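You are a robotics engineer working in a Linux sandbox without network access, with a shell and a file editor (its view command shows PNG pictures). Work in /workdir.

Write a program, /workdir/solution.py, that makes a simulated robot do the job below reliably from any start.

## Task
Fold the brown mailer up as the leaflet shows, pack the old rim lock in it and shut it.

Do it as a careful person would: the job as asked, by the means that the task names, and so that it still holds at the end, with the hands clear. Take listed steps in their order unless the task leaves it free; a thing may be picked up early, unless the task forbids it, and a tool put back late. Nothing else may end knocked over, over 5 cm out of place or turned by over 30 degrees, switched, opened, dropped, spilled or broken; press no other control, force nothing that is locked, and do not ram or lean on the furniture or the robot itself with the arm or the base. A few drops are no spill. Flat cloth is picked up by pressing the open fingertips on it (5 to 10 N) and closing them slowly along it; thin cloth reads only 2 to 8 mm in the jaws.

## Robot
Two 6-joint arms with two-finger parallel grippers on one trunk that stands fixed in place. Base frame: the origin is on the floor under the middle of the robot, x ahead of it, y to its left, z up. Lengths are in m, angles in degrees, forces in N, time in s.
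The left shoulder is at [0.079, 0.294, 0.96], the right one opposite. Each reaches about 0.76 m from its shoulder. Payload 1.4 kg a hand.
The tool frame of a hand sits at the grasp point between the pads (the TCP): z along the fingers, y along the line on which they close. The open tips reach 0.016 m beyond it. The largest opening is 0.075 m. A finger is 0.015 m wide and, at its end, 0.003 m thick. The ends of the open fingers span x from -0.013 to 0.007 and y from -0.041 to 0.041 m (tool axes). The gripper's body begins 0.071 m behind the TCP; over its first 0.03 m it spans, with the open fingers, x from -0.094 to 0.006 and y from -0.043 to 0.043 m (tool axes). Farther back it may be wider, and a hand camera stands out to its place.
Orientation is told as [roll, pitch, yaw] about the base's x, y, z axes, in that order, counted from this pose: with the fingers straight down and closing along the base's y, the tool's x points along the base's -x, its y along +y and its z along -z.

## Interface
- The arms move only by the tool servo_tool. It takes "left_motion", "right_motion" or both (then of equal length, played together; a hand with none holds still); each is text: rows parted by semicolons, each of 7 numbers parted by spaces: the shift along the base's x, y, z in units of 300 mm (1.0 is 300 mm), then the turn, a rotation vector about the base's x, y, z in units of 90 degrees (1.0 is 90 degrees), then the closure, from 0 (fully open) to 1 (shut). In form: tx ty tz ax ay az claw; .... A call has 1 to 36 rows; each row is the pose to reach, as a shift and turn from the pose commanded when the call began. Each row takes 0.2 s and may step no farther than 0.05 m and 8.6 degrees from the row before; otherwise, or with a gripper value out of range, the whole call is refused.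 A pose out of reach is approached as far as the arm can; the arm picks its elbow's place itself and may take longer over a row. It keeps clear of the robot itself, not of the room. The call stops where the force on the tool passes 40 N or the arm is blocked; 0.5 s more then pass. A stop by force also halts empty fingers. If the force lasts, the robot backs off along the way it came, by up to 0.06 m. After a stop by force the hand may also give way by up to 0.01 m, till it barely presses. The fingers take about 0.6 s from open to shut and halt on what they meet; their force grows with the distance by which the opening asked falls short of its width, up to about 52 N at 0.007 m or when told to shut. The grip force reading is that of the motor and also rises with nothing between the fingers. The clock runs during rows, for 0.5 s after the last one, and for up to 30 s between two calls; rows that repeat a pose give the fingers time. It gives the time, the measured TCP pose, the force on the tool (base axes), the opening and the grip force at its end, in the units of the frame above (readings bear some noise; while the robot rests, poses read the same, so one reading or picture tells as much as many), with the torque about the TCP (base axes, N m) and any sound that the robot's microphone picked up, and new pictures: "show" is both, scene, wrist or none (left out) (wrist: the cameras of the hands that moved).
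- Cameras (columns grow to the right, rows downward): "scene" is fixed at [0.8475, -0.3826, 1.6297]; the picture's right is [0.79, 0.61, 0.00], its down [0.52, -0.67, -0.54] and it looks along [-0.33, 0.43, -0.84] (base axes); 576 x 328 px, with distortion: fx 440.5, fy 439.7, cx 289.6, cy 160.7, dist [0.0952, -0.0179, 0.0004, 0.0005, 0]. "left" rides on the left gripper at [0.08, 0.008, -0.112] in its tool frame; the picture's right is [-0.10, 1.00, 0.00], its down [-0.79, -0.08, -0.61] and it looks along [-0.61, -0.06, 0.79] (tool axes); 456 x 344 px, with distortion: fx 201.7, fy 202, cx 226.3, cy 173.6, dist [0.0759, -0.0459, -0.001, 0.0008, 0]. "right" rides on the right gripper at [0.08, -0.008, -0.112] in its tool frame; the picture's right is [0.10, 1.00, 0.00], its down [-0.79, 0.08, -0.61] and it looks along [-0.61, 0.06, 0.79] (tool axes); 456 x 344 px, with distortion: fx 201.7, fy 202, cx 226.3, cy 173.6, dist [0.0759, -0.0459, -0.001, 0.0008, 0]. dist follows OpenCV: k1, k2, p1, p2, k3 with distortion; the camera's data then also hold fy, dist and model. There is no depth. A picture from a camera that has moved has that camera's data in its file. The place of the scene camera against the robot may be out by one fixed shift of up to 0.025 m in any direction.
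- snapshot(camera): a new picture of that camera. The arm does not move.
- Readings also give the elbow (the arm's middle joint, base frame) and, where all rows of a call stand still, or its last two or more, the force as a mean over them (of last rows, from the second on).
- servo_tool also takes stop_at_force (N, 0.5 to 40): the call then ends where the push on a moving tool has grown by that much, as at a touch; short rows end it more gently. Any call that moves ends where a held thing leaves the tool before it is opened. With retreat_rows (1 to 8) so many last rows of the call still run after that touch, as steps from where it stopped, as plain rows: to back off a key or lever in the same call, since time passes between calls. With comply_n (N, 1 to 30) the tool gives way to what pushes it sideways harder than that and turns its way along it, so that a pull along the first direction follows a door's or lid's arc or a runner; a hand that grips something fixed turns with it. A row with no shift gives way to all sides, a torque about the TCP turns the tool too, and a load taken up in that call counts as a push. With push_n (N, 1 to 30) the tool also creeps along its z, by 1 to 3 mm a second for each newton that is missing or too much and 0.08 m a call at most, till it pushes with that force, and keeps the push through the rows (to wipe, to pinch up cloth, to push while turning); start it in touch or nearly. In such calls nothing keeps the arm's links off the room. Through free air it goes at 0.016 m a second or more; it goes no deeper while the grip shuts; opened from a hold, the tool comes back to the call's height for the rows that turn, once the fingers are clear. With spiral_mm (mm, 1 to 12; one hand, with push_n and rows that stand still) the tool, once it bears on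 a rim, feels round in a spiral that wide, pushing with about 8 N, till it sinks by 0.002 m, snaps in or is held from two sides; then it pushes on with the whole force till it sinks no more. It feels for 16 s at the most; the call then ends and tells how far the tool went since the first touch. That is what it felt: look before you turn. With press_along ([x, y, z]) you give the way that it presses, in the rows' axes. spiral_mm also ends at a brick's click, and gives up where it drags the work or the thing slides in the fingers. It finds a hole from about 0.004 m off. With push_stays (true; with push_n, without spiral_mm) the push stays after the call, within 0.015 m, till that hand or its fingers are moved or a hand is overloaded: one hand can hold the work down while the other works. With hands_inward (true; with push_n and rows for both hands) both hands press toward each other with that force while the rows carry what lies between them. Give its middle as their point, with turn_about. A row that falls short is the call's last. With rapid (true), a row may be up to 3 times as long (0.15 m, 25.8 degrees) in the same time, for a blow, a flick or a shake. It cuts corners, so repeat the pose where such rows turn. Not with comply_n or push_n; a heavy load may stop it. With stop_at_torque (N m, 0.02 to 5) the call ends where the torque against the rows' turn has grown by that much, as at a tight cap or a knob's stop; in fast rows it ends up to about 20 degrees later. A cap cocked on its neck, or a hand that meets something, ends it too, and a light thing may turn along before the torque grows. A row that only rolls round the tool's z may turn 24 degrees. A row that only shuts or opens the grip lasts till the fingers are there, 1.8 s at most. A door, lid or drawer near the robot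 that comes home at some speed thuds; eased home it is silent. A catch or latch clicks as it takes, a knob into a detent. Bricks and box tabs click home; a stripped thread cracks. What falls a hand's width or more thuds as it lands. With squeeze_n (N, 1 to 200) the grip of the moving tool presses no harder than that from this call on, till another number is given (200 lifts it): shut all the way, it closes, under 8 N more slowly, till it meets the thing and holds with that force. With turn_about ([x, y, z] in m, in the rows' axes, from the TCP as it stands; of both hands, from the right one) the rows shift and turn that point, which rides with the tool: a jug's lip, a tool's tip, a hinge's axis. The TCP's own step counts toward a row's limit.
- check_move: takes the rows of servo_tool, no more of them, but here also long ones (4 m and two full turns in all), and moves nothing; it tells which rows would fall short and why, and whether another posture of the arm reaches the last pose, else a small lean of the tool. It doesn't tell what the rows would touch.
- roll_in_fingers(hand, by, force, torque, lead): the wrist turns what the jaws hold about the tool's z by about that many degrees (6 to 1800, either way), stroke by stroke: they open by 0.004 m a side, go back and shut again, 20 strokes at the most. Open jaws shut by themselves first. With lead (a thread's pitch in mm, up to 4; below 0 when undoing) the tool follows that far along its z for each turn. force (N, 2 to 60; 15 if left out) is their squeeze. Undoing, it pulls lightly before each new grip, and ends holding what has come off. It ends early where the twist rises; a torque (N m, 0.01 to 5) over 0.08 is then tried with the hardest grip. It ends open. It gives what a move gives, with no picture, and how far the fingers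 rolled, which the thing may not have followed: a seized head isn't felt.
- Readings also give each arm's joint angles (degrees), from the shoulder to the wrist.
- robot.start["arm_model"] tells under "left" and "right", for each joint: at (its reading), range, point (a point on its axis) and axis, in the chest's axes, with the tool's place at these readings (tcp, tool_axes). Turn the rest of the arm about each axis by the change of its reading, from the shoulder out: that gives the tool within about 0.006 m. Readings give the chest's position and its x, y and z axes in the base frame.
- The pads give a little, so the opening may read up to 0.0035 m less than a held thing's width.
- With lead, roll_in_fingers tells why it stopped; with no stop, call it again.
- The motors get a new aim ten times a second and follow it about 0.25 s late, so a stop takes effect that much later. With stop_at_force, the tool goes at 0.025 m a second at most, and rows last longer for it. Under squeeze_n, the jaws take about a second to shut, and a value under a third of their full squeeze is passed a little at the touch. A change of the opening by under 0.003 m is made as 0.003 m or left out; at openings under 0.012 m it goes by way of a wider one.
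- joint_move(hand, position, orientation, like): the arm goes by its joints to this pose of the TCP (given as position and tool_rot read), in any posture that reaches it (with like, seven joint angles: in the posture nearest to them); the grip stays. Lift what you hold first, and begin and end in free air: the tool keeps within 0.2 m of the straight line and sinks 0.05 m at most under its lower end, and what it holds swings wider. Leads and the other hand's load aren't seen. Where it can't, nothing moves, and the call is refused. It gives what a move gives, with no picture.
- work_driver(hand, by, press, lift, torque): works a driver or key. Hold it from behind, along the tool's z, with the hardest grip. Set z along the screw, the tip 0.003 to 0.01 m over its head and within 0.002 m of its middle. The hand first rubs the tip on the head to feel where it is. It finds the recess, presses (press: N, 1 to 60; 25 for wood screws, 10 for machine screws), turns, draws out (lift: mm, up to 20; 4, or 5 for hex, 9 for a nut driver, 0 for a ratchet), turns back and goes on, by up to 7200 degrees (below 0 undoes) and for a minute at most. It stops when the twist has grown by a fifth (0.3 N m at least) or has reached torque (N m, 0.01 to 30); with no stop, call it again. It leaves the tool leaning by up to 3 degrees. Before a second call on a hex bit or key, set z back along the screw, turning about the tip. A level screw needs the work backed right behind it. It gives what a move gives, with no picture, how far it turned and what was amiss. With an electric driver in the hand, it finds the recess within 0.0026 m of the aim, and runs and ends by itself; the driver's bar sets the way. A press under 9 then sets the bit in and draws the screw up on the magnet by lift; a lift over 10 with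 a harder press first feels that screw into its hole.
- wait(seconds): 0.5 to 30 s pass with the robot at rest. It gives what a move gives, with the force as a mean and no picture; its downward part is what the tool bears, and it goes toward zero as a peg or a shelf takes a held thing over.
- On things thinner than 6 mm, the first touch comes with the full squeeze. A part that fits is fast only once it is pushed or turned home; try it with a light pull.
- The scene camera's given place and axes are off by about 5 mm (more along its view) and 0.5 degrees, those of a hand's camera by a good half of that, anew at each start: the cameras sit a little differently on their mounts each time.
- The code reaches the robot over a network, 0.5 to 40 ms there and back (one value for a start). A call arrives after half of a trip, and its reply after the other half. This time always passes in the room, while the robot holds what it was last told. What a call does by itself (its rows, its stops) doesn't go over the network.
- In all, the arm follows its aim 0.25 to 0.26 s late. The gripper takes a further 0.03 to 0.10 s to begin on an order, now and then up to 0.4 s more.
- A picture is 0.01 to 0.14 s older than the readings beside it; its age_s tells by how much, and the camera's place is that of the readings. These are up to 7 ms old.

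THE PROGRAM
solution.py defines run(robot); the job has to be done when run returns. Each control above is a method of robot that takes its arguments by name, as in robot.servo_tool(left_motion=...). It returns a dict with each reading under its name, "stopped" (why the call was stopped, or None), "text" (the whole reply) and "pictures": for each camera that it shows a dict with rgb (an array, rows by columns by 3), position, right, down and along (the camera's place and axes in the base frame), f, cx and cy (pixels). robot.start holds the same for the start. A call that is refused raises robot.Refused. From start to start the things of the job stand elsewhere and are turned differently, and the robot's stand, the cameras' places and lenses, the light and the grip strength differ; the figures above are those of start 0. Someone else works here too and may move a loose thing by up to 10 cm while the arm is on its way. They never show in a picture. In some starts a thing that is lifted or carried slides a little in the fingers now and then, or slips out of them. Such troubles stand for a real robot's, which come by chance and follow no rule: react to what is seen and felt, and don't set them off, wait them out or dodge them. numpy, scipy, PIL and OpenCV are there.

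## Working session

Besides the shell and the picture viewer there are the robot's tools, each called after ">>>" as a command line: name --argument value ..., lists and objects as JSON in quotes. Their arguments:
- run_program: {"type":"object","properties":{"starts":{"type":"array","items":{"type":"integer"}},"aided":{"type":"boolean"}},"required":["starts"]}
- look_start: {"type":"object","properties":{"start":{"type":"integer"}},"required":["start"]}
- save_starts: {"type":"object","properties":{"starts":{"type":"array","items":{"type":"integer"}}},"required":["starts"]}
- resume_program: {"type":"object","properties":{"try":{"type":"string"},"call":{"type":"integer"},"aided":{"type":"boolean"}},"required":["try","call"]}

Start 0 reads:
time: 0.0
left_position: [0.3445, 0.1907, 0.9534]
left_tool_rot: [-0.4, 0.1, 0.0]
left_wrist_force: [-0.8, 0.2, -0.2]
left_ft_torque: [0.01, -0.01, 0.01]
left_width: 0.0751
left_grip_force: 0.1
left_joint angles: [18.2, 16.4, 0.0, 91.8, 71.7, 89.6, 18.2]
left_elbow: [0.1499, 0.27, 1.213]
right_position: [0.2628, -0.4596, 1.0195]
right_tool_rot: [-0.8, 0.0, -0.3]
right_wrist_force: [0.4, 0.1, -0.1]
right_ft_torque: [-0.01, 0.03, 0.01]
right_width: 0.0751
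right_grip_force: 0.1
right_joint angles: [-32.5, 5.0, 0.0, 90.4, 84.2, 90.7, -32.3]
right_elbow: [0.0961, -0.3232, 1.2231]
chest position: [-0.0, 0.0002, 0.96]
chest axes: [[1.0, 0.0, 0.0], [0.0, 1.0, 0.0], [0.0, 0.0, 1.0]]
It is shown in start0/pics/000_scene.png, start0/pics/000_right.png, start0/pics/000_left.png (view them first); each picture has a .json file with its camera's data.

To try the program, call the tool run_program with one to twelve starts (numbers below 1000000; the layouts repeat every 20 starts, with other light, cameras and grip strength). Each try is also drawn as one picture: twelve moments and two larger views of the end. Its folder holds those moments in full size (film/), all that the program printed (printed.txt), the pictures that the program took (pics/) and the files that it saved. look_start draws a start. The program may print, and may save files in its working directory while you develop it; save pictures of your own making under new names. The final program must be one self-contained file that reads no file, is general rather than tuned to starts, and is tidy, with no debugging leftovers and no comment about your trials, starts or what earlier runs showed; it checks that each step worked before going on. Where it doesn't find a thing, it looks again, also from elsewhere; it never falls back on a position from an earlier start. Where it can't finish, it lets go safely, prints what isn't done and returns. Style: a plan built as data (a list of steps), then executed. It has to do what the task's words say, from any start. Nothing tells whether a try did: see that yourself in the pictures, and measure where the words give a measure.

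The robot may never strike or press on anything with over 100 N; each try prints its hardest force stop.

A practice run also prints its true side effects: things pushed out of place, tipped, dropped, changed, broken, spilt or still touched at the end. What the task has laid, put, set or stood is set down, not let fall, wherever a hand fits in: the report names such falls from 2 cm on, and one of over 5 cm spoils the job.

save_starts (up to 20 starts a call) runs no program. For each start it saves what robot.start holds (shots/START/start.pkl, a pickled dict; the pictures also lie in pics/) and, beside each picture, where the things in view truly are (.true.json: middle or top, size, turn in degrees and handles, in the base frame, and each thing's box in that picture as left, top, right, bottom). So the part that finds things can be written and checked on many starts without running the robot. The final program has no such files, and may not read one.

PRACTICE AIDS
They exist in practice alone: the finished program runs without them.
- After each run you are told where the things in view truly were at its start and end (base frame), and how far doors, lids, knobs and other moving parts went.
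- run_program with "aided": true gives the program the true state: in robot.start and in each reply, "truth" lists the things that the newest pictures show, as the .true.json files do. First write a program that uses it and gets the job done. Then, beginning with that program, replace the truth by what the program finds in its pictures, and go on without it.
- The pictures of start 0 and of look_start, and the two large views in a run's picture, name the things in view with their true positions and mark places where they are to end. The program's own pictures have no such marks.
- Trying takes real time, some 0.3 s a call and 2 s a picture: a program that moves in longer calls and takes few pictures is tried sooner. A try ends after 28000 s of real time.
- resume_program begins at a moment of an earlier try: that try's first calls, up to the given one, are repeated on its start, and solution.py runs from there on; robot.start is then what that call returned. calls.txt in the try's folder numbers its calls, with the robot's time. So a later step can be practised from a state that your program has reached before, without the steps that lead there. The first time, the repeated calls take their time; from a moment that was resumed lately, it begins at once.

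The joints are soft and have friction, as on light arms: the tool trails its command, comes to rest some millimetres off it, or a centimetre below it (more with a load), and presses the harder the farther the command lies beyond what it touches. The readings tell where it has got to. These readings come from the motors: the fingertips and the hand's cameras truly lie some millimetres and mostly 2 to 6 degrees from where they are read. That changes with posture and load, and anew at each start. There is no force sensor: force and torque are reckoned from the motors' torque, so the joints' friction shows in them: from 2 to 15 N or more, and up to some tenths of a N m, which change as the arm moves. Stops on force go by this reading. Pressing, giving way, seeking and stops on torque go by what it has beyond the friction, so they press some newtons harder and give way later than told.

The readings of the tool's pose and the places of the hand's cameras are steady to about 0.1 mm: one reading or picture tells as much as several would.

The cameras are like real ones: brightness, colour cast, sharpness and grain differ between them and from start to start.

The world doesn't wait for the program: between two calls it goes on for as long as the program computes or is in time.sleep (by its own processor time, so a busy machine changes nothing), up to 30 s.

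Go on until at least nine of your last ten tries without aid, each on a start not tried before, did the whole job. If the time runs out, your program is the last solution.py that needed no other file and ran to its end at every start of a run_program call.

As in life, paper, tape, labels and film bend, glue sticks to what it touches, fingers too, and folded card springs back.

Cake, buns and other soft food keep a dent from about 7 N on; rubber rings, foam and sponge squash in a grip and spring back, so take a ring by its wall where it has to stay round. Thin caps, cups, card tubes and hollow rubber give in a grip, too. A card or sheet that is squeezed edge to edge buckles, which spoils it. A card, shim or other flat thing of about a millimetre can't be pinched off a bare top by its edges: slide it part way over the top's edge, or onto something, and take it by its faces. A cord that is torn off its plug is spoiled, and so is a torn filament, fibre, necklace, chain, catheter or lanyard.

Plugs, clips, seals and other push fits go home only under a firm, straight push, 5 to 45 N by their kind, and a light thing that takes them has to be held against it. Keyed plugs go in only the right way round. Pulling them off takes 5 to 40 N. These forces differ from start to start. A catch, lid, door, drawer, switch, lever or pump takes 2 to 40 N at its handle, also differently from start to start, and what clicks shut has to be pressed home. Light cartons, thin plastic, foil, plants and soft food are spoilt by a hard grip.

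```bash
cd /workdir; ls -laR . | head -50; cat start0/pics/*.json; nproc; free -g; python3 -V
```

```text
.:
total 16
drwxr-xr-x  4 agent agent 4096 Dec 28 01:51 .
drwxr-xr-x 22 root  root  4096 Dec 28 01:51 ..
drwxr-xr-x  2 agent agent 4096 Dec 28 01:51 pics
drwxr-xr-x  3 agent agent 4096 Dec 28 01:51 start0

./pics:
total 8
drwxr-xr-x 2 agent agent 4096 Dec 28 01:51 .
drwxr-xr-x 4 agent agent 4096 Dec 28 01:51 ..

./start0:
total 12
drwxr-xr-x 3 agent agent 4096 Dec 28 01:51 .
drwxr-xr-x 4 agent agent 4096 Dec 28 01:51 ..
drwxr-xr-x 2 agent agent 4096 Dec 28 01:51 pics

./start0/pics:
total 784
drwxr-xr-x 2 agent agent   4096 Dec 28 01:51 .
drwxr-xr-x 3 agent agent   4096 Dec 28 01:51 ..
-rw-r--r-- 1 agent agent    278 Jan  1  1970 000_left.json
-rw-r--r-- 1 agent agent 257554 Jan  1  1970 000_left.png
-rw-r--r-- 1 agent agent    276 Jan  1  1970 000_right.json
-rw-r--r-- 1 agent agent 244195 Jan  1  1970 000_right.png
-rw-r--r-- 1 agent agent    275 Jan  1  1970 000_scene.json
-rw-r--r-- 1 agent agent 276540 Jan  1  1970 000_scene.png
{"position": [0.2643, 0.1998, 1.0657], "right": [0.0976, 0.9952, -0.0065], "down": [0.7896, -0.0734, 0.6093], "along": [0.6059, -0.0646, -0.7929], "f": 201.7, "cx": 226.3, "cy": 173.6, "fy": 202.0, "dist": [0.0759, -0.0459, -0.001, 0.0008, 0], "model": "radial", "age_s": 0.128}{"position": [0.183, -0.4654, 1.1302], "right": [-0.0929, 0.9956, -0.0134], "down": [0.7891, 0.0819, 0.6088], "along": [0.6072, 0.046, -0.7932], "f": 201.7, "cx": 226.3, "cy": 173.6, "fy": 202.0, "dist": [0.0759, -0.0459, -0.001, 0.0008, 0], "model": "radial", "age_s": 0.135}{"position": [0.8475, -0.3826, 1.6297], "right": [0.7908, 0.6121, 0.0], "down": [0.5156, -0.6661, -0.539], "along": [-0.3299, 0.4262, -0.8423], "f": 440.5, "cx": 289.6, "cy": 160.7, "fy": 439.7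, "dist": [0.0952, -0.0179, 0.0004, 0.0005, 0], "model": "radial", "age_s": 0.107}2
               total        used        free      shared  buff/cache   available
Mem:               3           0           3           0           0           3
Swap:              0           0           0
Python 3.13.15
```

View /workdir/start0/pics/000_scene.png

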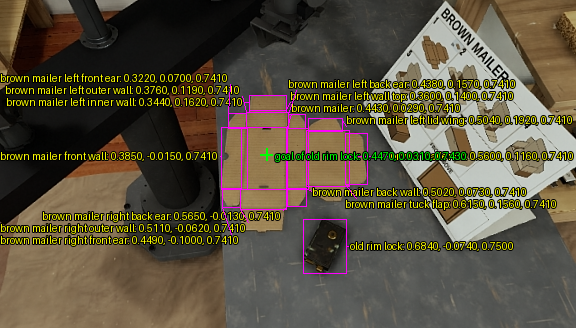

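View /workdir/start0/pics/000_left.png

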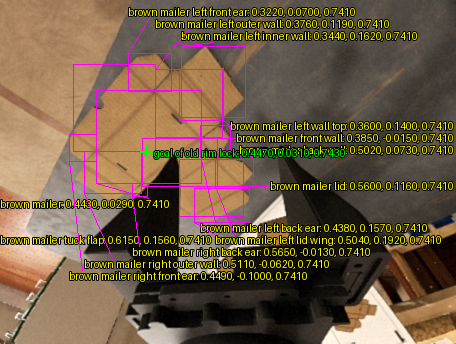

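View /workdir/start0/pics/000_right.png

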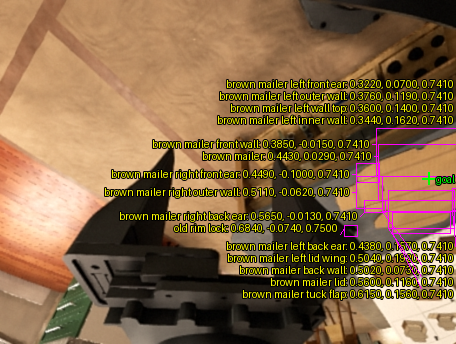

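>>> save_starts --starts '[0,1,2,3,4,5,6,7,8,9,10,11,12,13,14,15,16,17,18,19]'

```text
shots/0: start.pkl, pics/000_scene.true.json, pics/000_right.true.json, pics/000_left.true.json
shots/1: start.pkl, pics/000_scene.true.json, pics/000_right.true.json, pics/000_left.true.json
shots/2: start.pkl, pics/000_scene.true.json, pics/000_right.true.json, pics/000_left.true.json
shots/3: start.pkl, pics/000_scene.true.json, pics/000_right.true.json, pics/000_left.true.json
shots/4: start.pkl, pics/000_scene.true.json, pics/000_right.true.json, pics/000_left.true.json
shots/5: start.pkl, pics/000_scene.true.json, pics/000_right.true.json, pics/000_left.true.json
shots/6: start.pkl, pics/000_scene.true.json, pics/000_right.true.json, pics/000_left.true.json
shots/7: start.pkl, pics/000_scene.true.json, pics/000_right.true.json, pics/000_left.true.json
shots/8: start.pkl, pics/000_scene.true.json, pics/000_right.true.json, pics/000_left.true.json
shots/9: start.pkl, pics/000_scene.true.json, pics/000_right.true.json, pics/000_left.true.json
shots/10: start.pkl, pics/000_scene.true.json, pics/000_right.true.json, pics/000_left.true.json
shots/11: start.pkl, pics/000_scene.true.json, pics/000_right.true.json, pics/000_left.true.json
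shots/12: start.pkl, pics/000_scene.true.json, pics/000_right.true.json, pics/000_left.true.json
shots/13: start.pkl, pics/000_scene.true.json, pics/000_right.true.json, pics/000_left.true.json
shots/14: start.pkl, pics/000_scene.true.json, pics/000_right.true.json, pics/000_left.true.json
shots/15: start.pkl, pics/000_scene.true.json, pics/000_right.true.json, pics/000_left.true.json
shots/16: start.pkl, pics/000_scene.true.json, pics/000_right.true.json, pics/000_left.true.json
shots/17: start.pkl, pics/000_scene.true.json, pics/000_right.true.json, pics/000_left.true.json
shots/18: start.pkl, pics/000_scene.true.json, pics/000_right.true.json, pics/000_left.true.json
shots/19: start.pkl, pics/000_scene.true.json, pics/000_right.true.json, pics/000_left.true.json
```

```bash
cd /workdir; ls -R shots | head -30; ls pics | head; pip list 2>/dev/null
```

```text
shots:
0
1
10
11
12
13
14
15
16
17
18
19
2
3
4
5
6
7
8
9

shots/0:
pics
start.pkl

shots/0/pics:
000_left.json
000_left.png
000_left.true.json
```

```bash
cd /workdir; cat shots/0/pics/000_scene.true.json; echo; python3 -c "
import pickle
d=pickle.load(open('shots/0/start.pkl','rb'))
for k,v in d.items():
    if k=='pictures':
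        for c,p in v.items(): print(c,{a:(b if a!='rgb' else b.shape) for a,b in p.items()})
    else: print(k,':',v)
"; python3 -c "
import numpy, scipy, cv2, PIL; print(numpy.__version__, scipy.__version__, cv2.__version__, PIL.__version__)
for m in ['matplotlib','mujoco','numba','skimage','sklearn','torch']:
    try:
        __import__(m); print(m,'ok')
    except Exception as e: print(m,'no')
"; which gcc g++ cc
```

```text
{"time_s": 0.0, "things": [{"name": "brown mailer", "centre": [0.443, 0.029, 0.741], "size": [0.176, 0.099, 0.003], "yaw": -53.0, "tilt": 0, "foot_top_z": [0.74, 0.743], "box": [241, 127, 287, 189]}, {"name": "old rim lock", "centre": [0.684, -0.074, 0.75], "size": [0.105, 0.056, 0.02], "yaw": -79.0, "tilt": 0, "foot_top_z": [0.74, 0.76], "box": [303, 219, 346, 273]}, {"name": "brown mailer inside", "top": [0.447, 0.031, 0.743], "size": [0.132, 0.072], "yaw": -53.0}, {"name": "brown mailer left inner wall", "centre": [0.344, 0.162, 0.741], "handles": [[0.334, 0.174, 0.741]], "moves": "turns", "axis": [0.8, 0.6, 0.0], "pivot": [0.358, 0.143, 0.741], "now": 0.0, "shut_open": [90.0, 0.0], "box": [249, 95, 286, 110]}, {"name": "brown mailer left wall top", "centre": [0.36, 0.14, 0.741], "moves": "turns", "axis": [0.8, 0.6, 0.0], "pivot": [0.362, 0.138, 0.741], "now": -0.0, "shut_open": [90.0, 0.0], "box": [249, 110, 286, 112]}, {"name": "brown mailer left outer wall", "centre": [0.376, 0.119, 0.741], "moves": "turns", "axis": [0.8, 0.6, 0.0], "pivot": [0.39, 0.099, 0.741], "now": -0.0, "shut_open": [90.0, 0.0], "box": [246, 112, 288, 127]}, {"name": "brown mailer left back ear", "centre": [0.438, 0.157, 0.741], "handles": [[0.425, 0.167, 0.741]], "moves": "turns", "axis": [0.8, 0.6, 0.0], "pivot": [0.452, 0.141, 0.741], "now": 0.0, "shut_open": [90.0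, 0.0], "box": [288, 114, 305, 128]}, {"name": "brown mailer left front ear", "centre": [0.322, 0.07, 0.741], "handles": [[0.315, 0.086, 0.741]], "moves": "turns", "axis": [0.8, 0.6, 0.0], "pivot": [0.333, 0.052, 0.741], "now": -0.0, "shut_open": [90.0, 0.0], "box": [228, 113, 246, 128]}, {"name": "brown mailer left lid wing", "centre": [0.504, 0.192, 0.741], "handles": [[0.504, 0.209, 0.741]], "moves": "turns", "axis": [0.8, 0.6, 0.0], "pivot": [0.512, 0.176, 0.741], "now": 0.0, "shut_open": [90.0, 0.0], "box": [308, 118, 342, 131]}, {"name": "brown mailer back wall", "centre": [0.502, 0.073, 0.741], "moves": "turns", "axis": [0.6, -0.8, 0.0], "pivot": [0.483, 0.058, 0.741], "now": -0.0, "shut_open": [90.0, 0.0], "box": [286, 128, 308, 189]}, {"name": "brown mailer front wall", "centre": [0.385, -0.015, 0.741], "moves": "turns", "axis": [-0.6, 0.8, 0.0], "pivot": [0.404, -0.001, 0.741], "now": 0.0, "shut_open": [90.0, 0.0], "box": [221, 127, 247, 189]}, {"name": "brown mailer lid", "centre": [0.56, 0.116, 0.741], "moves": "turns", "axis": [0.6, -0.8, 0.0], "pivot": [0.521, 0.087, 0.741], "now": -0.0, "shut_open": [90.0, 0.0], "box": [306, 130, 349, 186]}, {"name": "brown mailer tuck flap", "centre": [0.615, 0.156, 0.741], "handles": [[0.624, 0.164, 0.741]], "moves": "turns", "axis": [0.6, -0.8, 0.0], "pivot": [0.598, 0.144, 0.741], "now": -0.0, "shut_open": [90.0, 0.0], "box": [345, 133, 367, 184]}, {"name": "brown mailer right back ear", "centre": [0.565, -0.013, 0.741], "handles": [[0.571, -0.029, 0.741]], "moves": "turns", "axis": [-0.8, -0.6, 0.0], "pivot": [0.554, 0.005, 0.741], "now": 0.0, "shut_open": [90.0, 0.0], "box": [287, 188, 306, 206]}, {"name": "brown mailer right outer wall", "centre": [0.511, -0.062, 0.741], "moves": "turns", "axis": [-0.8, -0.6, 0.0],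 "pivot": [0.496, -0.042, 0.741], "now": -0.0, "shut_open": [90.0, 0.0], "box": [240, 189, 286, 209]}, {"name": "brown mailer right front ear", "centre": [0.449, -0.1, 0.741], "handles": [[0.462, -0.11, 0.741]], "moves": "turns", "axis": [-0.8, -0.6, 0.0], "pivot": [0.435, -0.084, 0.741], "now": -0.0, "shut_open": [90.0, 0.0], "box": [222, 188, 240, 207]}]}
stopped : None
text : time: 0.0
left_position: [0.3445, 0.1907, 0.9534]
left_tool_rot: [-0.4, 0.1, 0.0]
left_wrist_force: [-0.8, 0.2, -0.2]
left_ft_torque: [0.01, -0.01, 0.01]
left_width: 0.0751
left_grip_force: 0.1
left_joint angles: [18.2, 16.4, 0.0, 91.8, 71.7, 89.6, 18.2]
left_elbow: [0.1499, 0.27, 1.213]
right_position: [0.2628, -0.4596, 1.0195]
right_tool_rot: [-0.8, 0.0, -0.3]
right_wrist_force: [0.4, 0.1, -0.1]
right_ft_torque: [-0.01, 0.03, 0.01]
right_width: 0.0751
right_grip_force: 0.1
right_joint angles: [-32.5, 5.0, 0.0, 90.4, 84.2, 90.7, -32.3]
right_elbow: [0.0961, -0.3232, 1.2231]
chest position: [-0.0, 0.0002, 0.96]
chest axes: [[1.0, 0.0, 0.0], [0.0, 1.0, 0.0], [0.0, 0.0, 1.0]]
time : 0.0
left_position : [0.3445, 0.1907, 0.9534]
left_tool_rot : [-0.4, 0.1, 0.0]
left_wrist_force : [-0.8, 0.2, -0.2]
left_ft_torque : [0.01, -0.01, 0.01]
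left_width : 0.0751
left_grip_force : 0.1
left_joint angles : [18.2, 16.4, 0.0, 91.8, 71.7, 89.6, 18.2]
left_elbow : [0.1499, 0.27, 1.213]
right_position : [0.2628, -0.4596, 1.0195]
right_tool_rot : [-0.8, 0.0, -0.3]
right_wrist_force : [0.4, 0.1, -0.1]
right_ft_torque : [-0.01, 0.03, 0.01]
right_width : 0.0751
right_grip_force : 0.1
right_joint angles : [-32.5, 5.0, 0.0, 90.4, 84.2, 90.7, -32.3]
right_elbow : [0.0961, -0.3232, 1.2231]
chest position : [-0.0, 0.0002, 0.96]
chest axes : [[1.0, 0.0, 0.0], [0.0, 1.0, 0.0], [0.0, 0.0, 1.0]]
scene {'position': array([ 0.8475, -0.3826,  1.6297]), 'right': array([0.7908, 0.6121, 0.    ]), 'down': array([ 0.5156, -0.6661, -0.539 ]), 'along': array([-0.3299,  0.4262, -0.8423]), 'f': 440.5, 'cx': 289.6, 'cy': 160.7, 'fy': 439.7, 'dist': array([ 0.0952, -0.0179,  0.0004,  0.0005,  0.    ]), 'model': 'radial', 'age_s': 0.107, 'rgb': (328, 576, 3)}
right {'position': array([ 0.183 , -0.4654,  1.1302]), 'right': array([-0.0929,  0.9956, -0.0134]), 'down': array([0.7891, 0.0819, 0.6088]), 'along': array([ 0.6072,  0.046 , -0.7932]), 'f': 201.7, 'cx': 226.3, 'cy': 173.6, 'fy': 202.0, 'dist': array([ 0.0759, -0.0459, -0.001 ,  0.0008,  0.    ]), 'model': 'radial', 'age_s': 0.135, 'rgb': (344, 456, 3)}
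left {'position': array([0.2643, 0.1998, 1.0657]), 'right': array([ 0.0976,  0.9952, -0.0065]), 'down': array([ 0.7896, -0.0734,  0.6093]), 'along': array([ 0.6059, -0.0646, -0.7929]), 'f': 201.7, 'cx': 226.3, 'cy': 173.6, 'fy': 202.0, 'dist': array([ 0.0759, -0.0459, -0.001 ,  0.0008,  0.    ]), 'model': 'radial', 'age_s': 0.128, 'rgb': (344, 456, 3)}
arm_model : {'left': {'at': [18.22, 16.41, 0.0, 91.84, 71.73, 89.61, 18.21], 'range': [[-148.0, 173.0], [-88.0, 118.0], [0.0, 0.0], [2.0, 175.0], [-88.0, 88.0], [2.0, 178.0], [-118.0, 118.0]], 'point': [[0.06, 0.3, -0.0409], [0.079, 0.2937, 0.0], [0.079, 0.2937, 0.0], [0.1498, 0.2704, 0.2532], [0.3887, 0.1918, 0.2335], [0.4263, 0.1794, 0.1595], [0.3887, 0.1915, 0.1242]], 'axis': [[0.0, 0.0, -1.0], [0.3127, 0.9498, 0.0], [0.0, 0.0, 0.0], [0.3127, 0.9498, 0.0], [0.3127, 0.9498, 0.0], [0.9498, -0.3127, 0.0004], [0.0017, 0.0066, 1.0]], 'slides': [False, False, False, False, False, False, False], 'tcp': [0.3445, 0.1907, -0.0067], 'tool_axes': [[-1.0, 0.0002, 0.0017], [0.0002, 1.0, -0.0066], [-0.0017, -0.0066, -1.0]]}, 'right': {'at': [-32.54, 4.98, 0.0, 90.43, 84.19, 90.69, -32.28], 'range': [[-148.0, 173.0], [-88.0, 118.0], [0.0, 0.0], [2.0, 175.0], [-88.0, 88.0], [2.0, 178.0], [-118.0, 118.0]], 'point': [[0.06, -0.3, -0.0409], [0.0769, -0.3107, 0.0], [0.0769, -0.3107, 0.0], [0.0962, -0.3231, 0.263], [0.3066, -0.4573, 0.2997], [0.3403, -0.4788, 0.2259], [0.307, -0.4581, 0.1904]], 'axis': [[0.0, 0.0, 1.0], [0.5379, 0.843, 0.0], [0.0, 0.0, 0.0], [0.5379, 0.843, 0.0], [0.5379, 0.843, 0.0], [-0.843, 0.5379, -0.007], [-0.0006, -0.0139, -0.9999]], 'slides': [False, False, False, False, False, False, False], 'tcp': [0.2629, -0.4597, 0.0594], 'tool_axes': [[-1.0, 0.0046, 0.0005], [0.0046, 0.9999, -0.0139], [-0.0006, -0.0139, -0.9999]]}}
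2.3.5 1.16.1 4.12.0 12.3.0
matplotlib no
mujoco ok
numba no
skimage no
sklearn no
torch nowhich: no gcc in (/usr/local/sbin:/usr/local/bin:/usr/sbin:/usr/bin:/sbin:/bin)
which: no g++ in (/usr/local/sbin:/usr/local/bin:/usr/sbin:/usr/bin:/sbin:/bin)
which: no cc in (/usr/local/sbin:/usr/local/bin:/usr/sbin:/usr/bin:/sbin:/bin)
```

```bash
cd /workdir; mkdir -p v; python3 -c "
from PIL import Image
im=Image.open('shots/0/pics/000_scene.png'); im.resize((576*3,328*3),Image.LANCZOS).save('v/a.png')
ims=[Image.open(f'shots/{i}/pics/000_scene.png') for i in range(20)]
for k in range(2):
    M=Image.new('RGB',(576*3,328*4))
    for i in range(10): M.paste(ims[k*10+i],((i%3)*576,(i//3)*328))
    M.save(f'v/m{k}.png')
"
```

```text
(no output)
```

View /workdir/v/a.png

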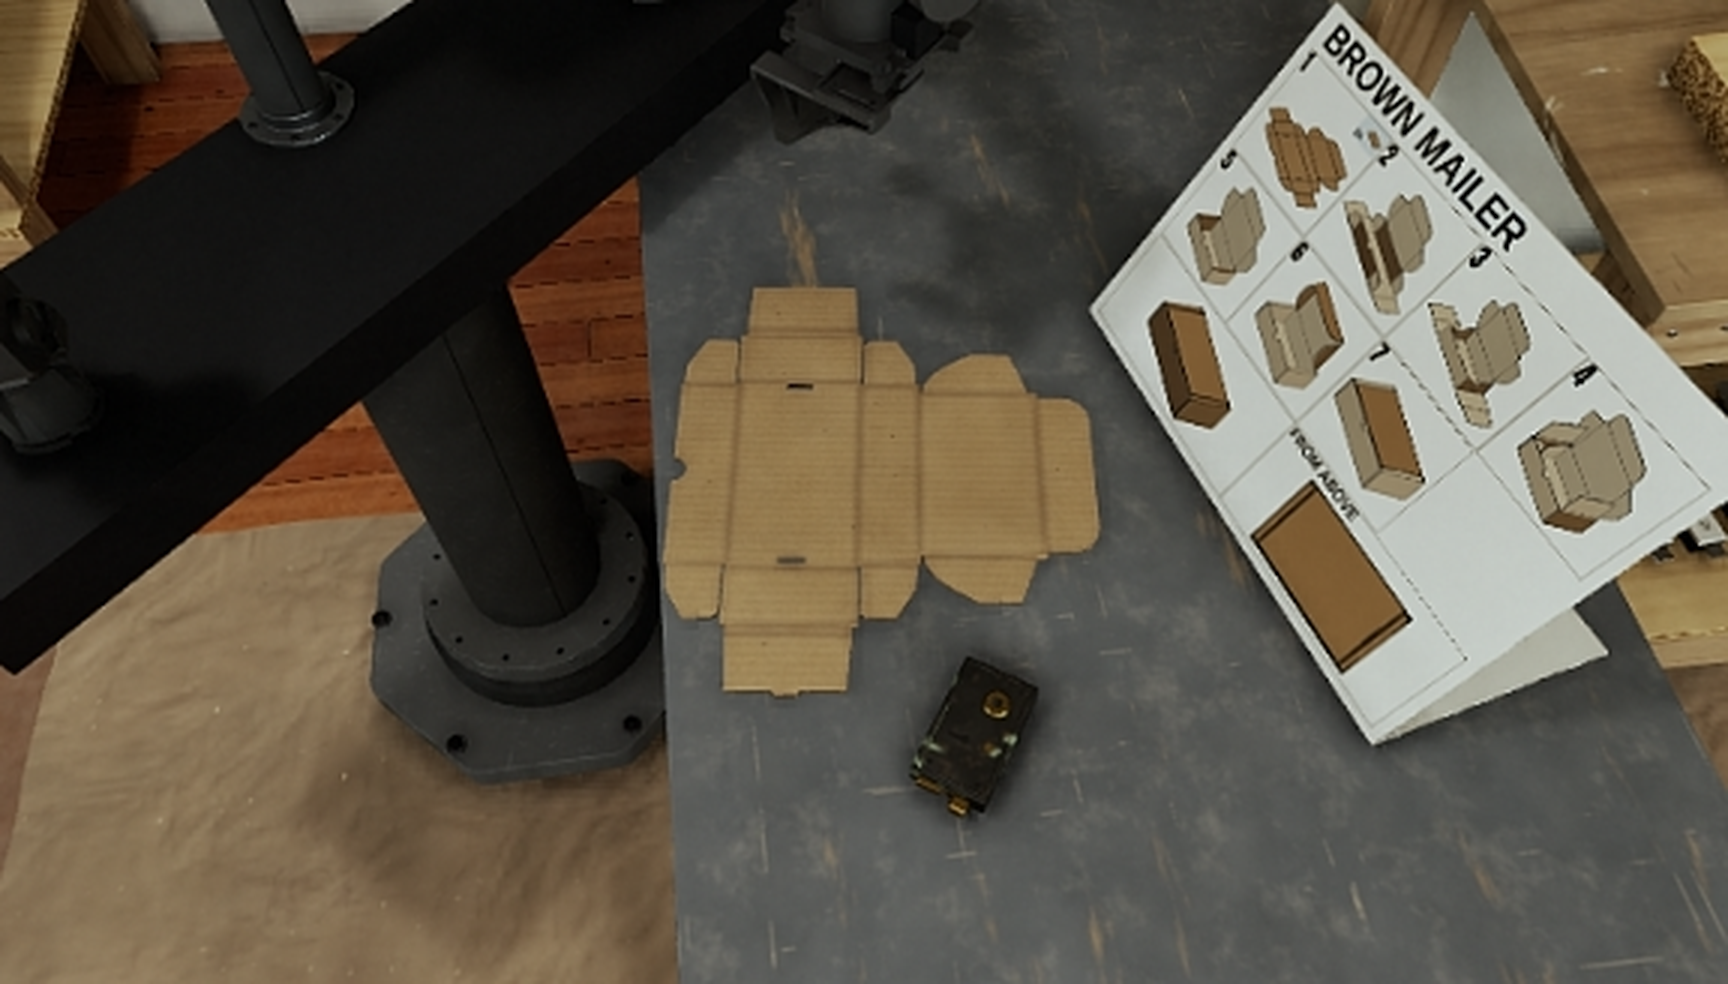

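View /workdir/v/m0.png

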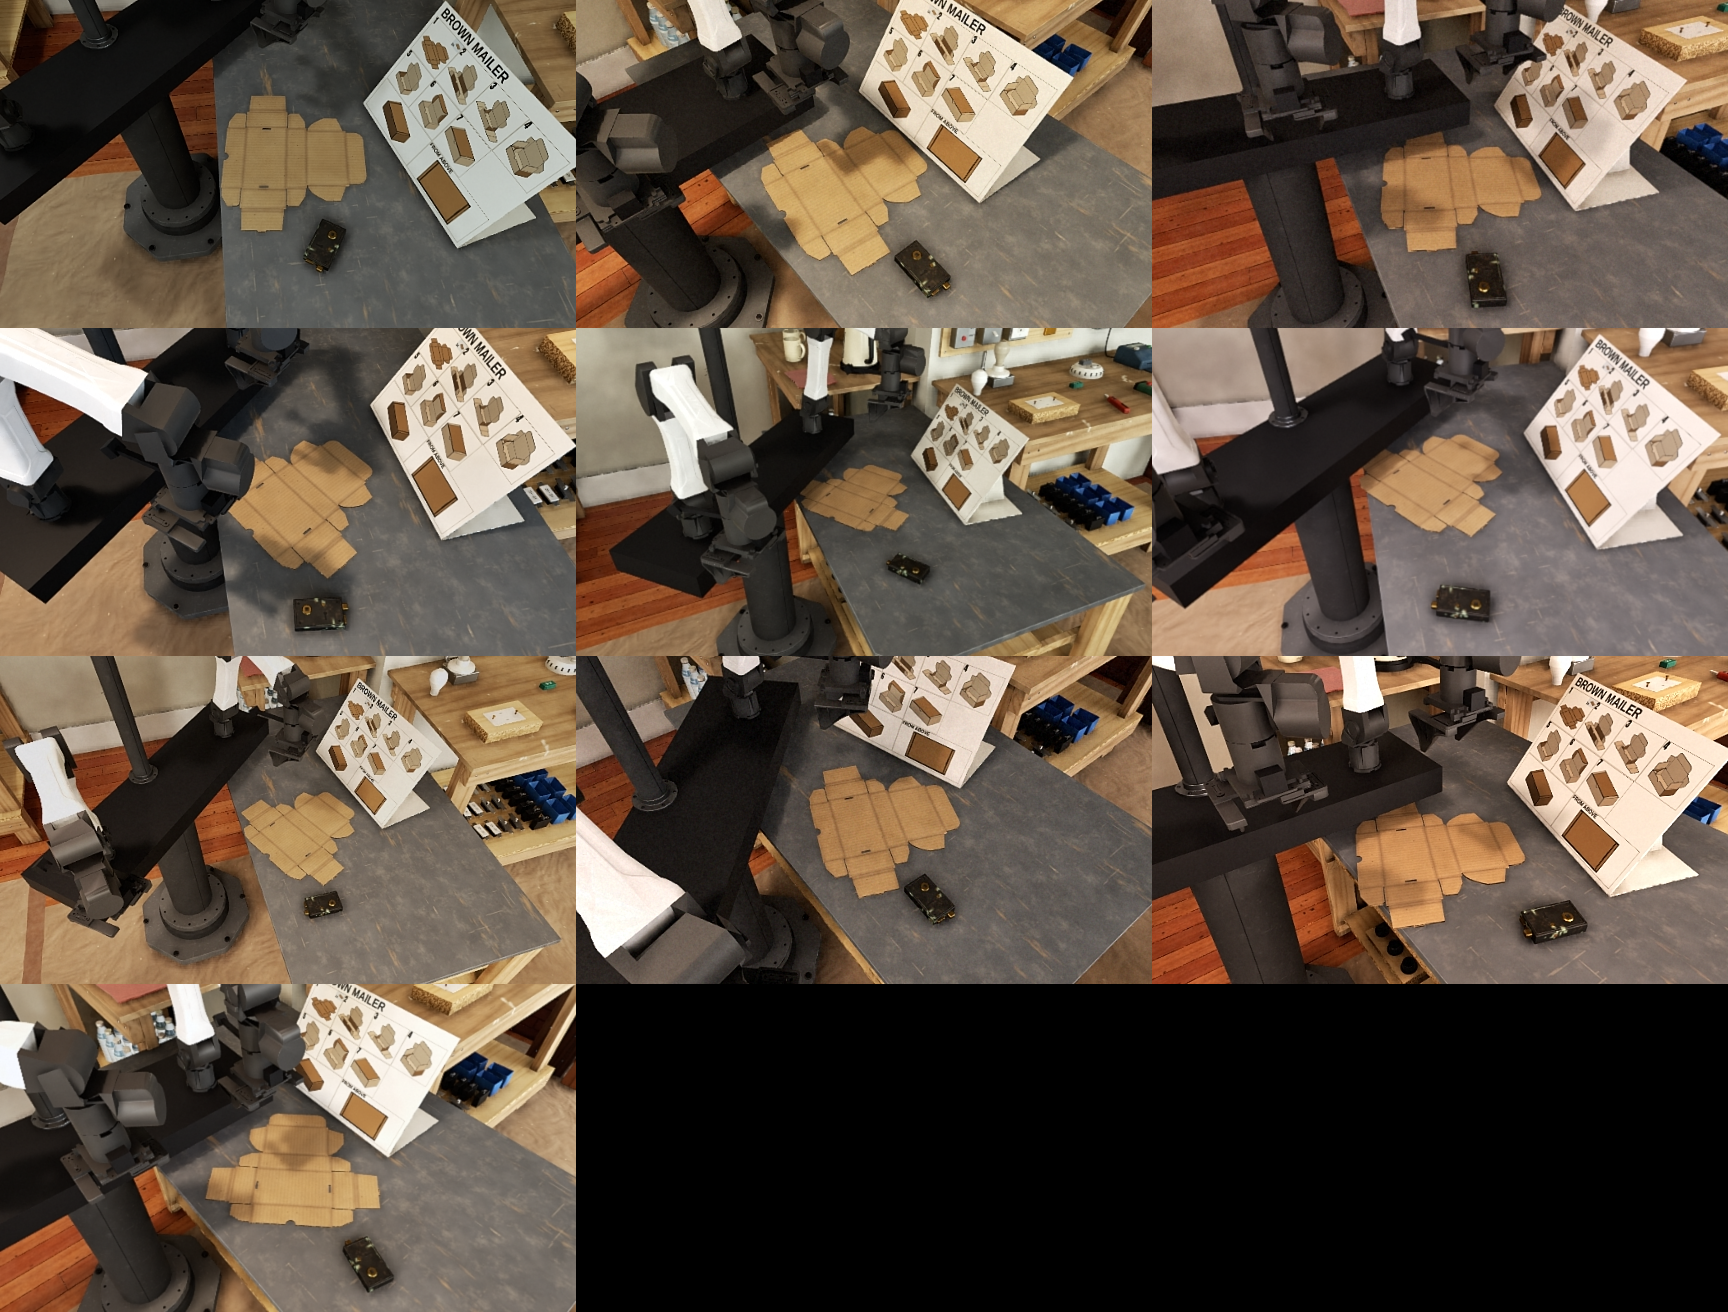

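View /workdir/v/m1.png

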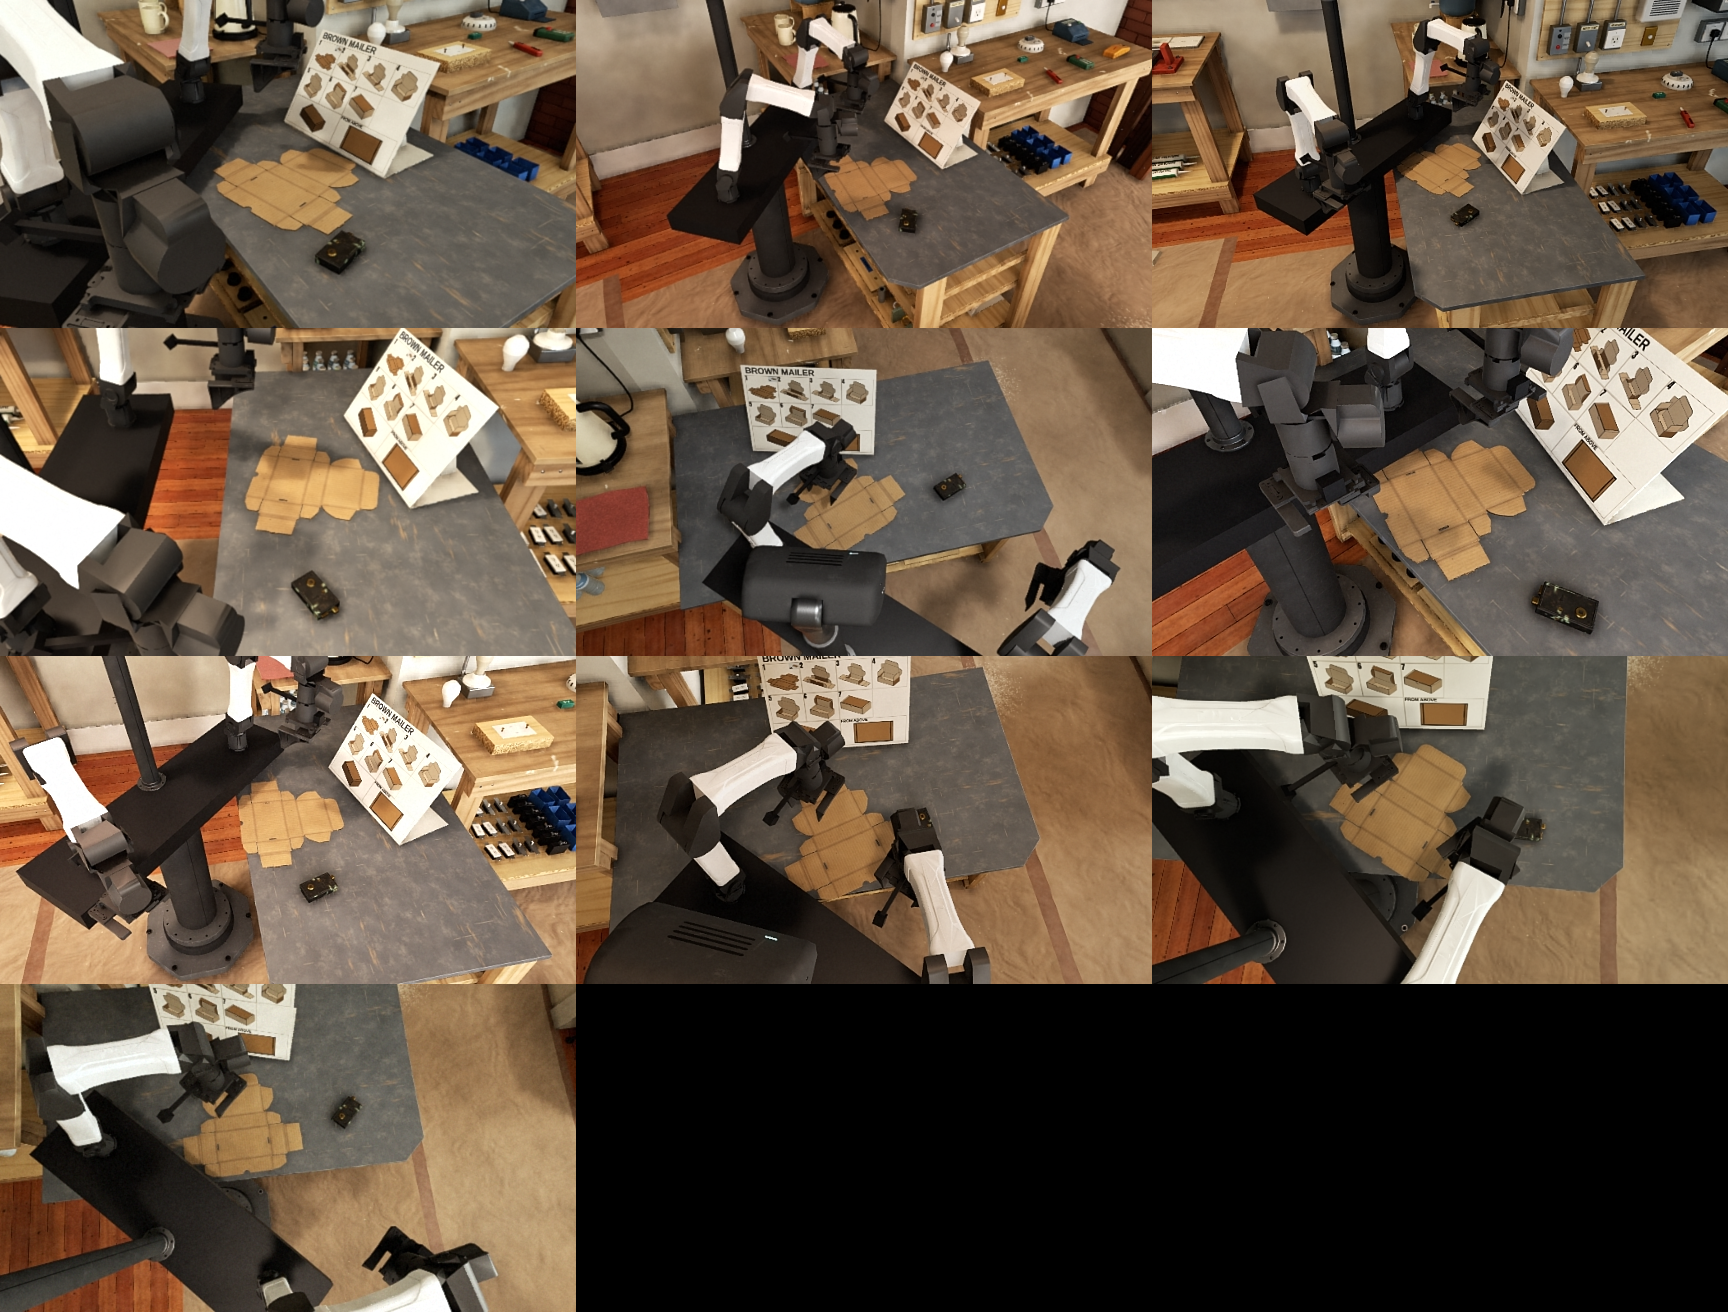

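```bash
cd /workdir; python3 -c "
import json,pickle,numpy as np
for i in range(20):
    T={}
    for c in ['scene','left','right']:
        for t in json.load(open(f'shots/{i}/pics/000_{c}.true.json'))['things']: T[t['name']]=t
    m=T['brown mailer'];l=T.get('old rim lock');ins=T.get('brown mailer inside')
    d=pickle.load(open(f'shots/{i}/start.pkl','rb'))
    print(i,m['centre'],m['size'],m['yaw'],'| lock',l and (l['centre'],l['size'],l['yaw']),'|',ins and ins['size'],len(T), d['left_position'],d['right_position'],d['chest position'], np.round(d['pictures']['scene']['position'],2), d['pictures']['scene']['f'])
    oth=[k for k in T if not k.startswith('brown') and k!='old rim lock']
    if oth: print(oth)
"
```

```text
0 [0.443, 0.029, 0.741] [0.176, 0.099, 0.003] -53.0 | lock ([0.684, -0.074, 0.75], [0.105, 0.056, 0.02], -79.0) | [0.132, 0.072] 16 [0.3445, 0.1907, 0.9534] [0.2628, -0.4596, 1.0195] [-0.0, 0.0002, 0.96] [ 0.85 -0.38  1.63] 440.5
1 [0.336, 0.317, 0.741] [0.176, 0.099, 0.003] -9.0 | lock ([0.599, 0.351, 0.75], [0.105, 0.056, 0.02], -3.0) | [0.132, 0.072] 16 [0.2558, 0.3333, 0.9768] [0.2726, 0.0211, 0.9539] [0.0, 0.0002, 0.9602] [0.79 0.04 1.54] 440.5
2 [0.259, 0.288, 0.741] [0.176, 0.099, 0.003] -19.0 | lock ([0.532, 0.282, 0.75], [0.105, 0.056, 0.02], 160.0) | [0.132, 0.072] 16 [0.2695, 0.4104, 0.9812] [0.2688, 0.0456, 0.9533] [0.0001, 0.0001, 0.9599] [0.92 0.03 1.37] 435.7
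['mailer leaflet']
3 [0.392, -0.008, 0.741] [0.176, 0.099, 0.003] -16.0 | lock ([0.588, -0.172, 0.75], [0.105, 0.056, 0.02], 35.0) | [0.132, 0.072] 16 [0.2586, 0.0896, 1.0018] [0.3317, -0.2134, 0.9529] [-0.0001, 0.0002, 0.9601] [ 0.69 -0.43  1.57] 418.2
4 [0.292, 0.089, 0.741] [0.176, 0.099, 0.003] -10.0 | lock ([0.548, -0.125, 0.75], [0.105, 0.056, 0.02], 168.0) | [0.132, 0.072] 16 [0.3255, 0.2214, 0.9987] [0.2794, -0.4442, 0.9513] [0.0002, -0.0002, 0.96] [ 0.75 -0.94  1.57] 440.5
5 [0.281, 0.072, 0.741] [0.176, 0.099, 0.003] -9.0 | lock ([0.527, -0.156, 0.75], [0.105, 0.056, 0.02], -155.0) | [0.132, 0.072] 16 [0.3056, 0.1346, 0.9532] [0.2715, -0.4547, 1.0138] [0.0, 0.0001, 0.96] [ 0.74 -0.56  1.45] 438.6
6 [0.44, 0.062, 0.741] [0.176, 0.099, 0.003] -20.0 | lock ([0.625, -0.109, 0.75], [0.105, 0.056, 0.02], -138.0) | [0.132, 0.072] 16 [0.3443, 0.1908, 0.9533] [0.2684, -0.4529, 0.9965] [0.0001, -0.0, 0.96] [ 0.83 -0.69  1.84] 440.5
7 [0.365, 0.064, 0.741] [0.176, 0.099, 0.003] -69.0 | lock ([0.539, -0.122, 0.75], [0.105, 0.056, 0.02], -48.0) | [0.132, 0.072] 16 [0.2907, 0.1655, 0.9814] [0.2686, -0.4516, 0.9728] [-0.0, 0.0, 0.9601] [ 0.46 -0.57  1.56] 440.5
['mailer leaflet']
8 [0.247, 0.28, 0.741] [0.176, 0.099, 0.003] -25.0 | lock ([0.545, 0.376, 0.75], [0.105, 0.056, 0.02], -109.0) | [0.132, 0.072] 16 [0.2606, 0.3582, 0.9826] [0.2689, 0.0393, 0.9532] [-0.0, -0.0001, 0.96] [ 0.84 -0.06  1.33] 440.5
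9 [0.371, 0.319, 0.741] [0.176, 0.099, 0.003] 46.0 | lock ([0.599, 0.306, 0.75], [0.105, 0.056, 0.02], 164.0) | [0.132, 0.072] 16 [0.2562, 0.3009, 0.9532] [0.2701, 0.006, 0.954] [0.0001, -0.0, 0.9601] [ 0.8  -0.08  1.53] 432.0
10 [0.361, 0.056, 0.741] [0.176, 0.099, 0.003] -31.0 | lock ([0.535, -0.128, 0.75], [0.105, 0.056, 0.02], 63.0) | [0.132, 0.072] 16 [0.3094, 0.1237, 0.9953] [0.3317, -0.5166, 0.9533] [0.0002, 0.0002, 0.96] [ 0.57 -0.79  1.35] 440.5
11 [0.407, 0.002, 0.741] [0.176, 0.099, 0.003] -49.0 | lock ([0.64, -0.132, 0.75], [0.105, 0.056, 0.02], 96.0) | [0.132, 0.072] 16 [0.3119, 0.1186, 0.9772] [0.343, -0.1926, 0.9527] [0.0001, -0.0, 0.9601] [ 0.79 -1.23  1.87] 440.5
12 [0.264, 0.129, 0.741] [0.176, 0.099, 0.003] -11.0 | lock ([0.513, -0.032, 0.75], [0.105, 0.056, 0.02], -102.0) | [0.132, 0.072] 16 [0.32, 0.2375, 1.0189] [0.2978, -0.4031, 0.9818] [-0.0, -0.0001, 0.9599] [ 1.09 -1.04  1.84] 440.5
['mailer leaflet']
13 [0.495, 0.178, 0.741] [0.176, 0.099, 0.003] -104.0 | lock ([0.537, -0.188, 0.75], [0.105, 0.056, 0.02], -57.0) | [0.132, 0.072] 16 [0.3262, 0.2217, 0.9776] [0.2883, -0.4277, 0.9512] [0.0, 0.0, 0.9602] [ 0.48 -0.66  1.53] 432.6
14 [0.35, 0.228, 0.741] [0.176, 0.099, 0.003] -24.0 | lock ([0.609, -0.003, 0.75], [0.105, 0.056, 0.02], -24.0) | [0.132, 0.072] 16 [0.2818, 0.2771, 0.9524] [0.3091, -0.3748, 0.9468] [-0.0001, 0.0, 0.9599] [-0.08 -0.1   2.1 ] 440.5
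15 [0.252, 0.246, 0.741] [0.176, 0.099, 0.003] -14.0 | lock ([0.59, 0.274, 0.75], [0.105, 0.056, 0.02], -154.0) | [0.132, 0.072] 16 [0.2824, 0.3482, 0.9528] [0.2723, 0.0171, 0.9527] [-0.0001, 0.0, 0.96] [ 0.71 -0.11  1.48] 440.5
16 [0.291, 0.155, 0.741] [0.176, 0.099, 0.003] -48.0 | lock ([0.563, 0.015, 0.75], [0.105, 0.056, 0.02], 61.0) | [0.132, 0.072] 16 [0.313, 0.2397, 1.0286] [0.3047, -0.3919, 0.95] [-0.0, 0.0001, 0.96] [ 0.88 -0.63  1.8 ] 440.5
17 [0.337, 0.133, 0.741] [0.176, 0.099, 0.003] -30.0 | lock ([0.524, 0.013, 0.75], [0.105, 0.056, 0.02], -128.0) | [0.132, 0.072] 16 [0.3082, 0.244, 0.9746] [0.2692, -0.0501, 0.9533] [-0.0001, -0.0, 0.9601] [ 0.05 -0.13  1.96] 440.5
18 [0.322, 0.023, 0.741] [0.176, 0.099, 0.003] -73.0 | lock ([0.569, -0.189, 0.75], [0.105, 0.056, 0.02], -48.0) | [0.132, 0.072] 16 [0.3098, 0.1285, 0.9528] [0.3596, -0.1611, 0.9533] [-0.0, 0.0001, 0.96] [ 0.33 -0.14  1.7 ] 364.7
19 [0.311, 0.024, 0.741] [0.176, 0.099, 0.003] -44.0 | lock ([0.607, -0.176, 0.75], [0.105, 0.056, 0.02], 1.0) | [0.132, 0.072] 16 [0.318, 0.0994, 0.9765] [0.251, -0.4754, 1.0204] [-0.0001, 0.0001, 0.9599] [ 0.26 -0.2   1.8 ] 322.9
```

```bash
cd /workdir; python3 -c "
import json,pickle,numpy as np
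for i in [0,1,2,7,8,9]:
    T={}
    for c in ['scene','left','right']:
        for t in json.load(open(f'shots/{i}/pics/000_{c}.true.json'))['things']: T[t['name']]=t
    m=T['brown mailer'];c=np.array(m['centre']);
    a=np.radians(m['yaw']); 
    u=np.array([np.cos(a),np.sin(a),0]); v=np.array([-np.sin(a),np.cos(a),0])
    print('start',i)
    for k,t in T.items():
        f=lambda p:np.round([(np.array(p)-c)@u*1000,(np.array(p)-c)@v*1000]).astype(int).tolist()
        print('  ',k.ljust(34), f(t.get('centre',t.get('top'))), 'piv',f(t['pivot']) if 'pivot' in t else '', 'h',f(t['handles'][0]) if 'handles' in t else '', t.get('shut_open',''))
" | head -70
```

```text
start 0
   brown mailer                       [0, 0] piv  h  
   old rim lock                       [227, 130] piv  h  
   brown mailer inside                [1, 4] piv  h  
   brown mailer left inner wall       [-166, 1] piv [-142, 1] h [-181, 0] [90.0, 0.0]
   brown mailer left wall top         [-139, 1] piv [-136, 1] h  [90.0, 0.0]
   brown mailer left outer wall       [-112, 1] piv [-88, 0] h  [90.0, 0.0]
   brown mailer left back ear         [-105, 73] piv [-84, 75] h [-121, 69] [90.0, 0.0]
   brown mailer left front ear        [-106, -72] piv [-85, -74] h [-123, -68] [90.0, 0.0]
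   brown mailer left lid wing         [-93, 147] piv [-76, 144] h [-107, 157] [90.0, 0.0]
   brown mailer back wall             [0, 74] piv [1, 49] h  [90.0, 0.0]
   brown mailer front wall            [0, -73] piv [0, -49] h  [90.0, 0.0]
   brown mailer lid                   [1, 146] piv [1, 97] h  [90.0, 0.0]
   brown mailer tuck flap             [2, 214] piv [1, 193] h [1, 226] [90.0, 0.0]
   brown mailer right back ear        [107, 72] piv [86, 74] h [123, 67] [90.0, 0.0]
   brown mailer right outer wall      [114, 0] piv [89, 0] h  [90.0, 0.0]
   brown mailer right front ear       [107, -73] piv [85, -74] h [122, -68] [90.0, 0.0]
start 1
   brown mailer                       [0, 0] piv  h  
   old rim lock                       [254, 75] piv  h  
   brown mailer inside                [-1, 4] piv  h  
   brown mailer left outer wall       [-112, -1] piv [-88, 0] h  [90.0, 0.0]
   brown mailer left wall top         [-140, -1] piv [-137, 0] h  [90.0, 0.0]
   brown mailer left back ear         [-107, 72] piv [-86, 75] h [-123, 68] [90.0, 0.0]
   brown mailer left front ear        [-106, -72] piv [-84, -74] h [-122, -69] [90.0, 0.0]
   brown mailer left inner wall       [-167, -1] piv [-144, 0] h [-182, -1] [90.0, 0.0]
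   brown mailer back wall             [-1, 74] piv [-1, 49] h  [90.0, 0.0]
   brown mailer front wall            [0, -73] piv [0, -49] h  [90.0, 0.0]
   brown mailer left lid wing         [-95, 146] piv [-78, 144] h [-109, 157] [90.0, 0.0]
   brown mailer lid                   [-1, 146] piv [-1, 98] h  [90.0, 0.0]
   brown mailer right outer wall      [112, 2] piv [88, 1] h  [90.0, 0.0]
   brown mailer right back ear        [105, 73] piv [84, 75] h [122, 70] [90.0, 0.0]
   brown mailer right front ear       [106, -71] piv [86, -74] h [123, -67] [90.0, 0.0]
   brown mailer right wall top        [139, 2] piv [136, 1] h  [90.0, 0.0]
start 2
   brown mailer                       [0, 0] piv  h  
   old rim lock                       [260, 83] piv  h  
   brown mailer inside                [1, 3] piv  h  
   brown mailer lid                   [2, 145] piv [1, 98] h  [90.0, 0.0]
   brown mailer back wall             [1, 73] piv [1, 49] h  [90.0, 0.0]
   brown mailer left lid wing         [-93, 147] piv [-75, 144] h [-106, 158] [90.0, 0.0]
   brown mailer left back ear         [-105, 73] piv [-84, 75] h [-121, 69] [90.0, 0.0]
   brown mailer right front ear       [106, -74] piv [85, -75] h [122, -69] [90.0, 0.0]
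   brown mailer tuck flap             [3, 213] piv [2, 193] h [3, 226] [90.0, 0.0]
   brown mailer front wall            [0, -73] piv [0, -50] h  [90.0, 0.0]
   brown mailer right lid wing        [96, 145] piv [79, 143] h [109, 156] [90.0, 0.0]
   mailer leaflet                     [-116, 334] piv  h  
   brown mailer left outer wall       [-112, 0] piv [-88, 0] h  [90.0, 0.0]
   brown mailer right back ear        [107, 71] piv [86, 73] h [124, 67] [90.0, 0.0]
   brown mailer left wall top         [-140, 1] piv [-136, 1] h  [90.0, 0.0]
   brown mailer left inner wall       [-166, 1] piv [-143, 0] h [-181, 1] [90.0, 0.0]
start 7
   brown mailer                       [0, 0] piv  h  
   old rim lock                       [236, 96] piv  h  
   brown mailer inside                [0, 4] piv  h  
   brown mailer left outer wall       [-113, -1] piv [-88, 0] h  [90.0, 0.0]
   brown mailer left wall top         [-140, -1] piv [-136, 0] h  [90.0, 0.0]
   brown mailer left front ear        [-106, -73] piv [-84, -75] h [-122, -69] [90.0, 0.0]
   brown mailer left inner wall       [-166, 0] piv [-143, -1] h [-182, -1] [90.0, 0.0]
   brown mailer left back ear         [-106, 72] piv [-85, 73] h [-123, 68] [90.0, 0.0]
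   brown mailer front wall            [0, -73] piv [0, -49] h  [90.0, 0.0]
   brown mailer back wall             [0, 74] piv [0, 49] h  [90.0, 0.0]
   brown mailer left lid wing         [-95, 146] piv [-78, 143] h [-109, 157] [90.0, 0.0]
   brown mailer lid                   [-1, 146] piv [0, 97] h  [90.0, 0.0]
   mailer leaflet                     [-269, 220] piv  h  
   brown mailer right front ear       [106, -72] piv [85, -73] h [123, -68] [90.0, 0.0]
   brown mailer right outer wall      [113, 1] piv [88, 0] h  [90.0, 0.0]
   brown mailer right back ear        [106, 73] piv [84, 75] h [122, 69] [90.0, 0.0]
start 8
   brown mailer                       [0, 0] piv  h  
```

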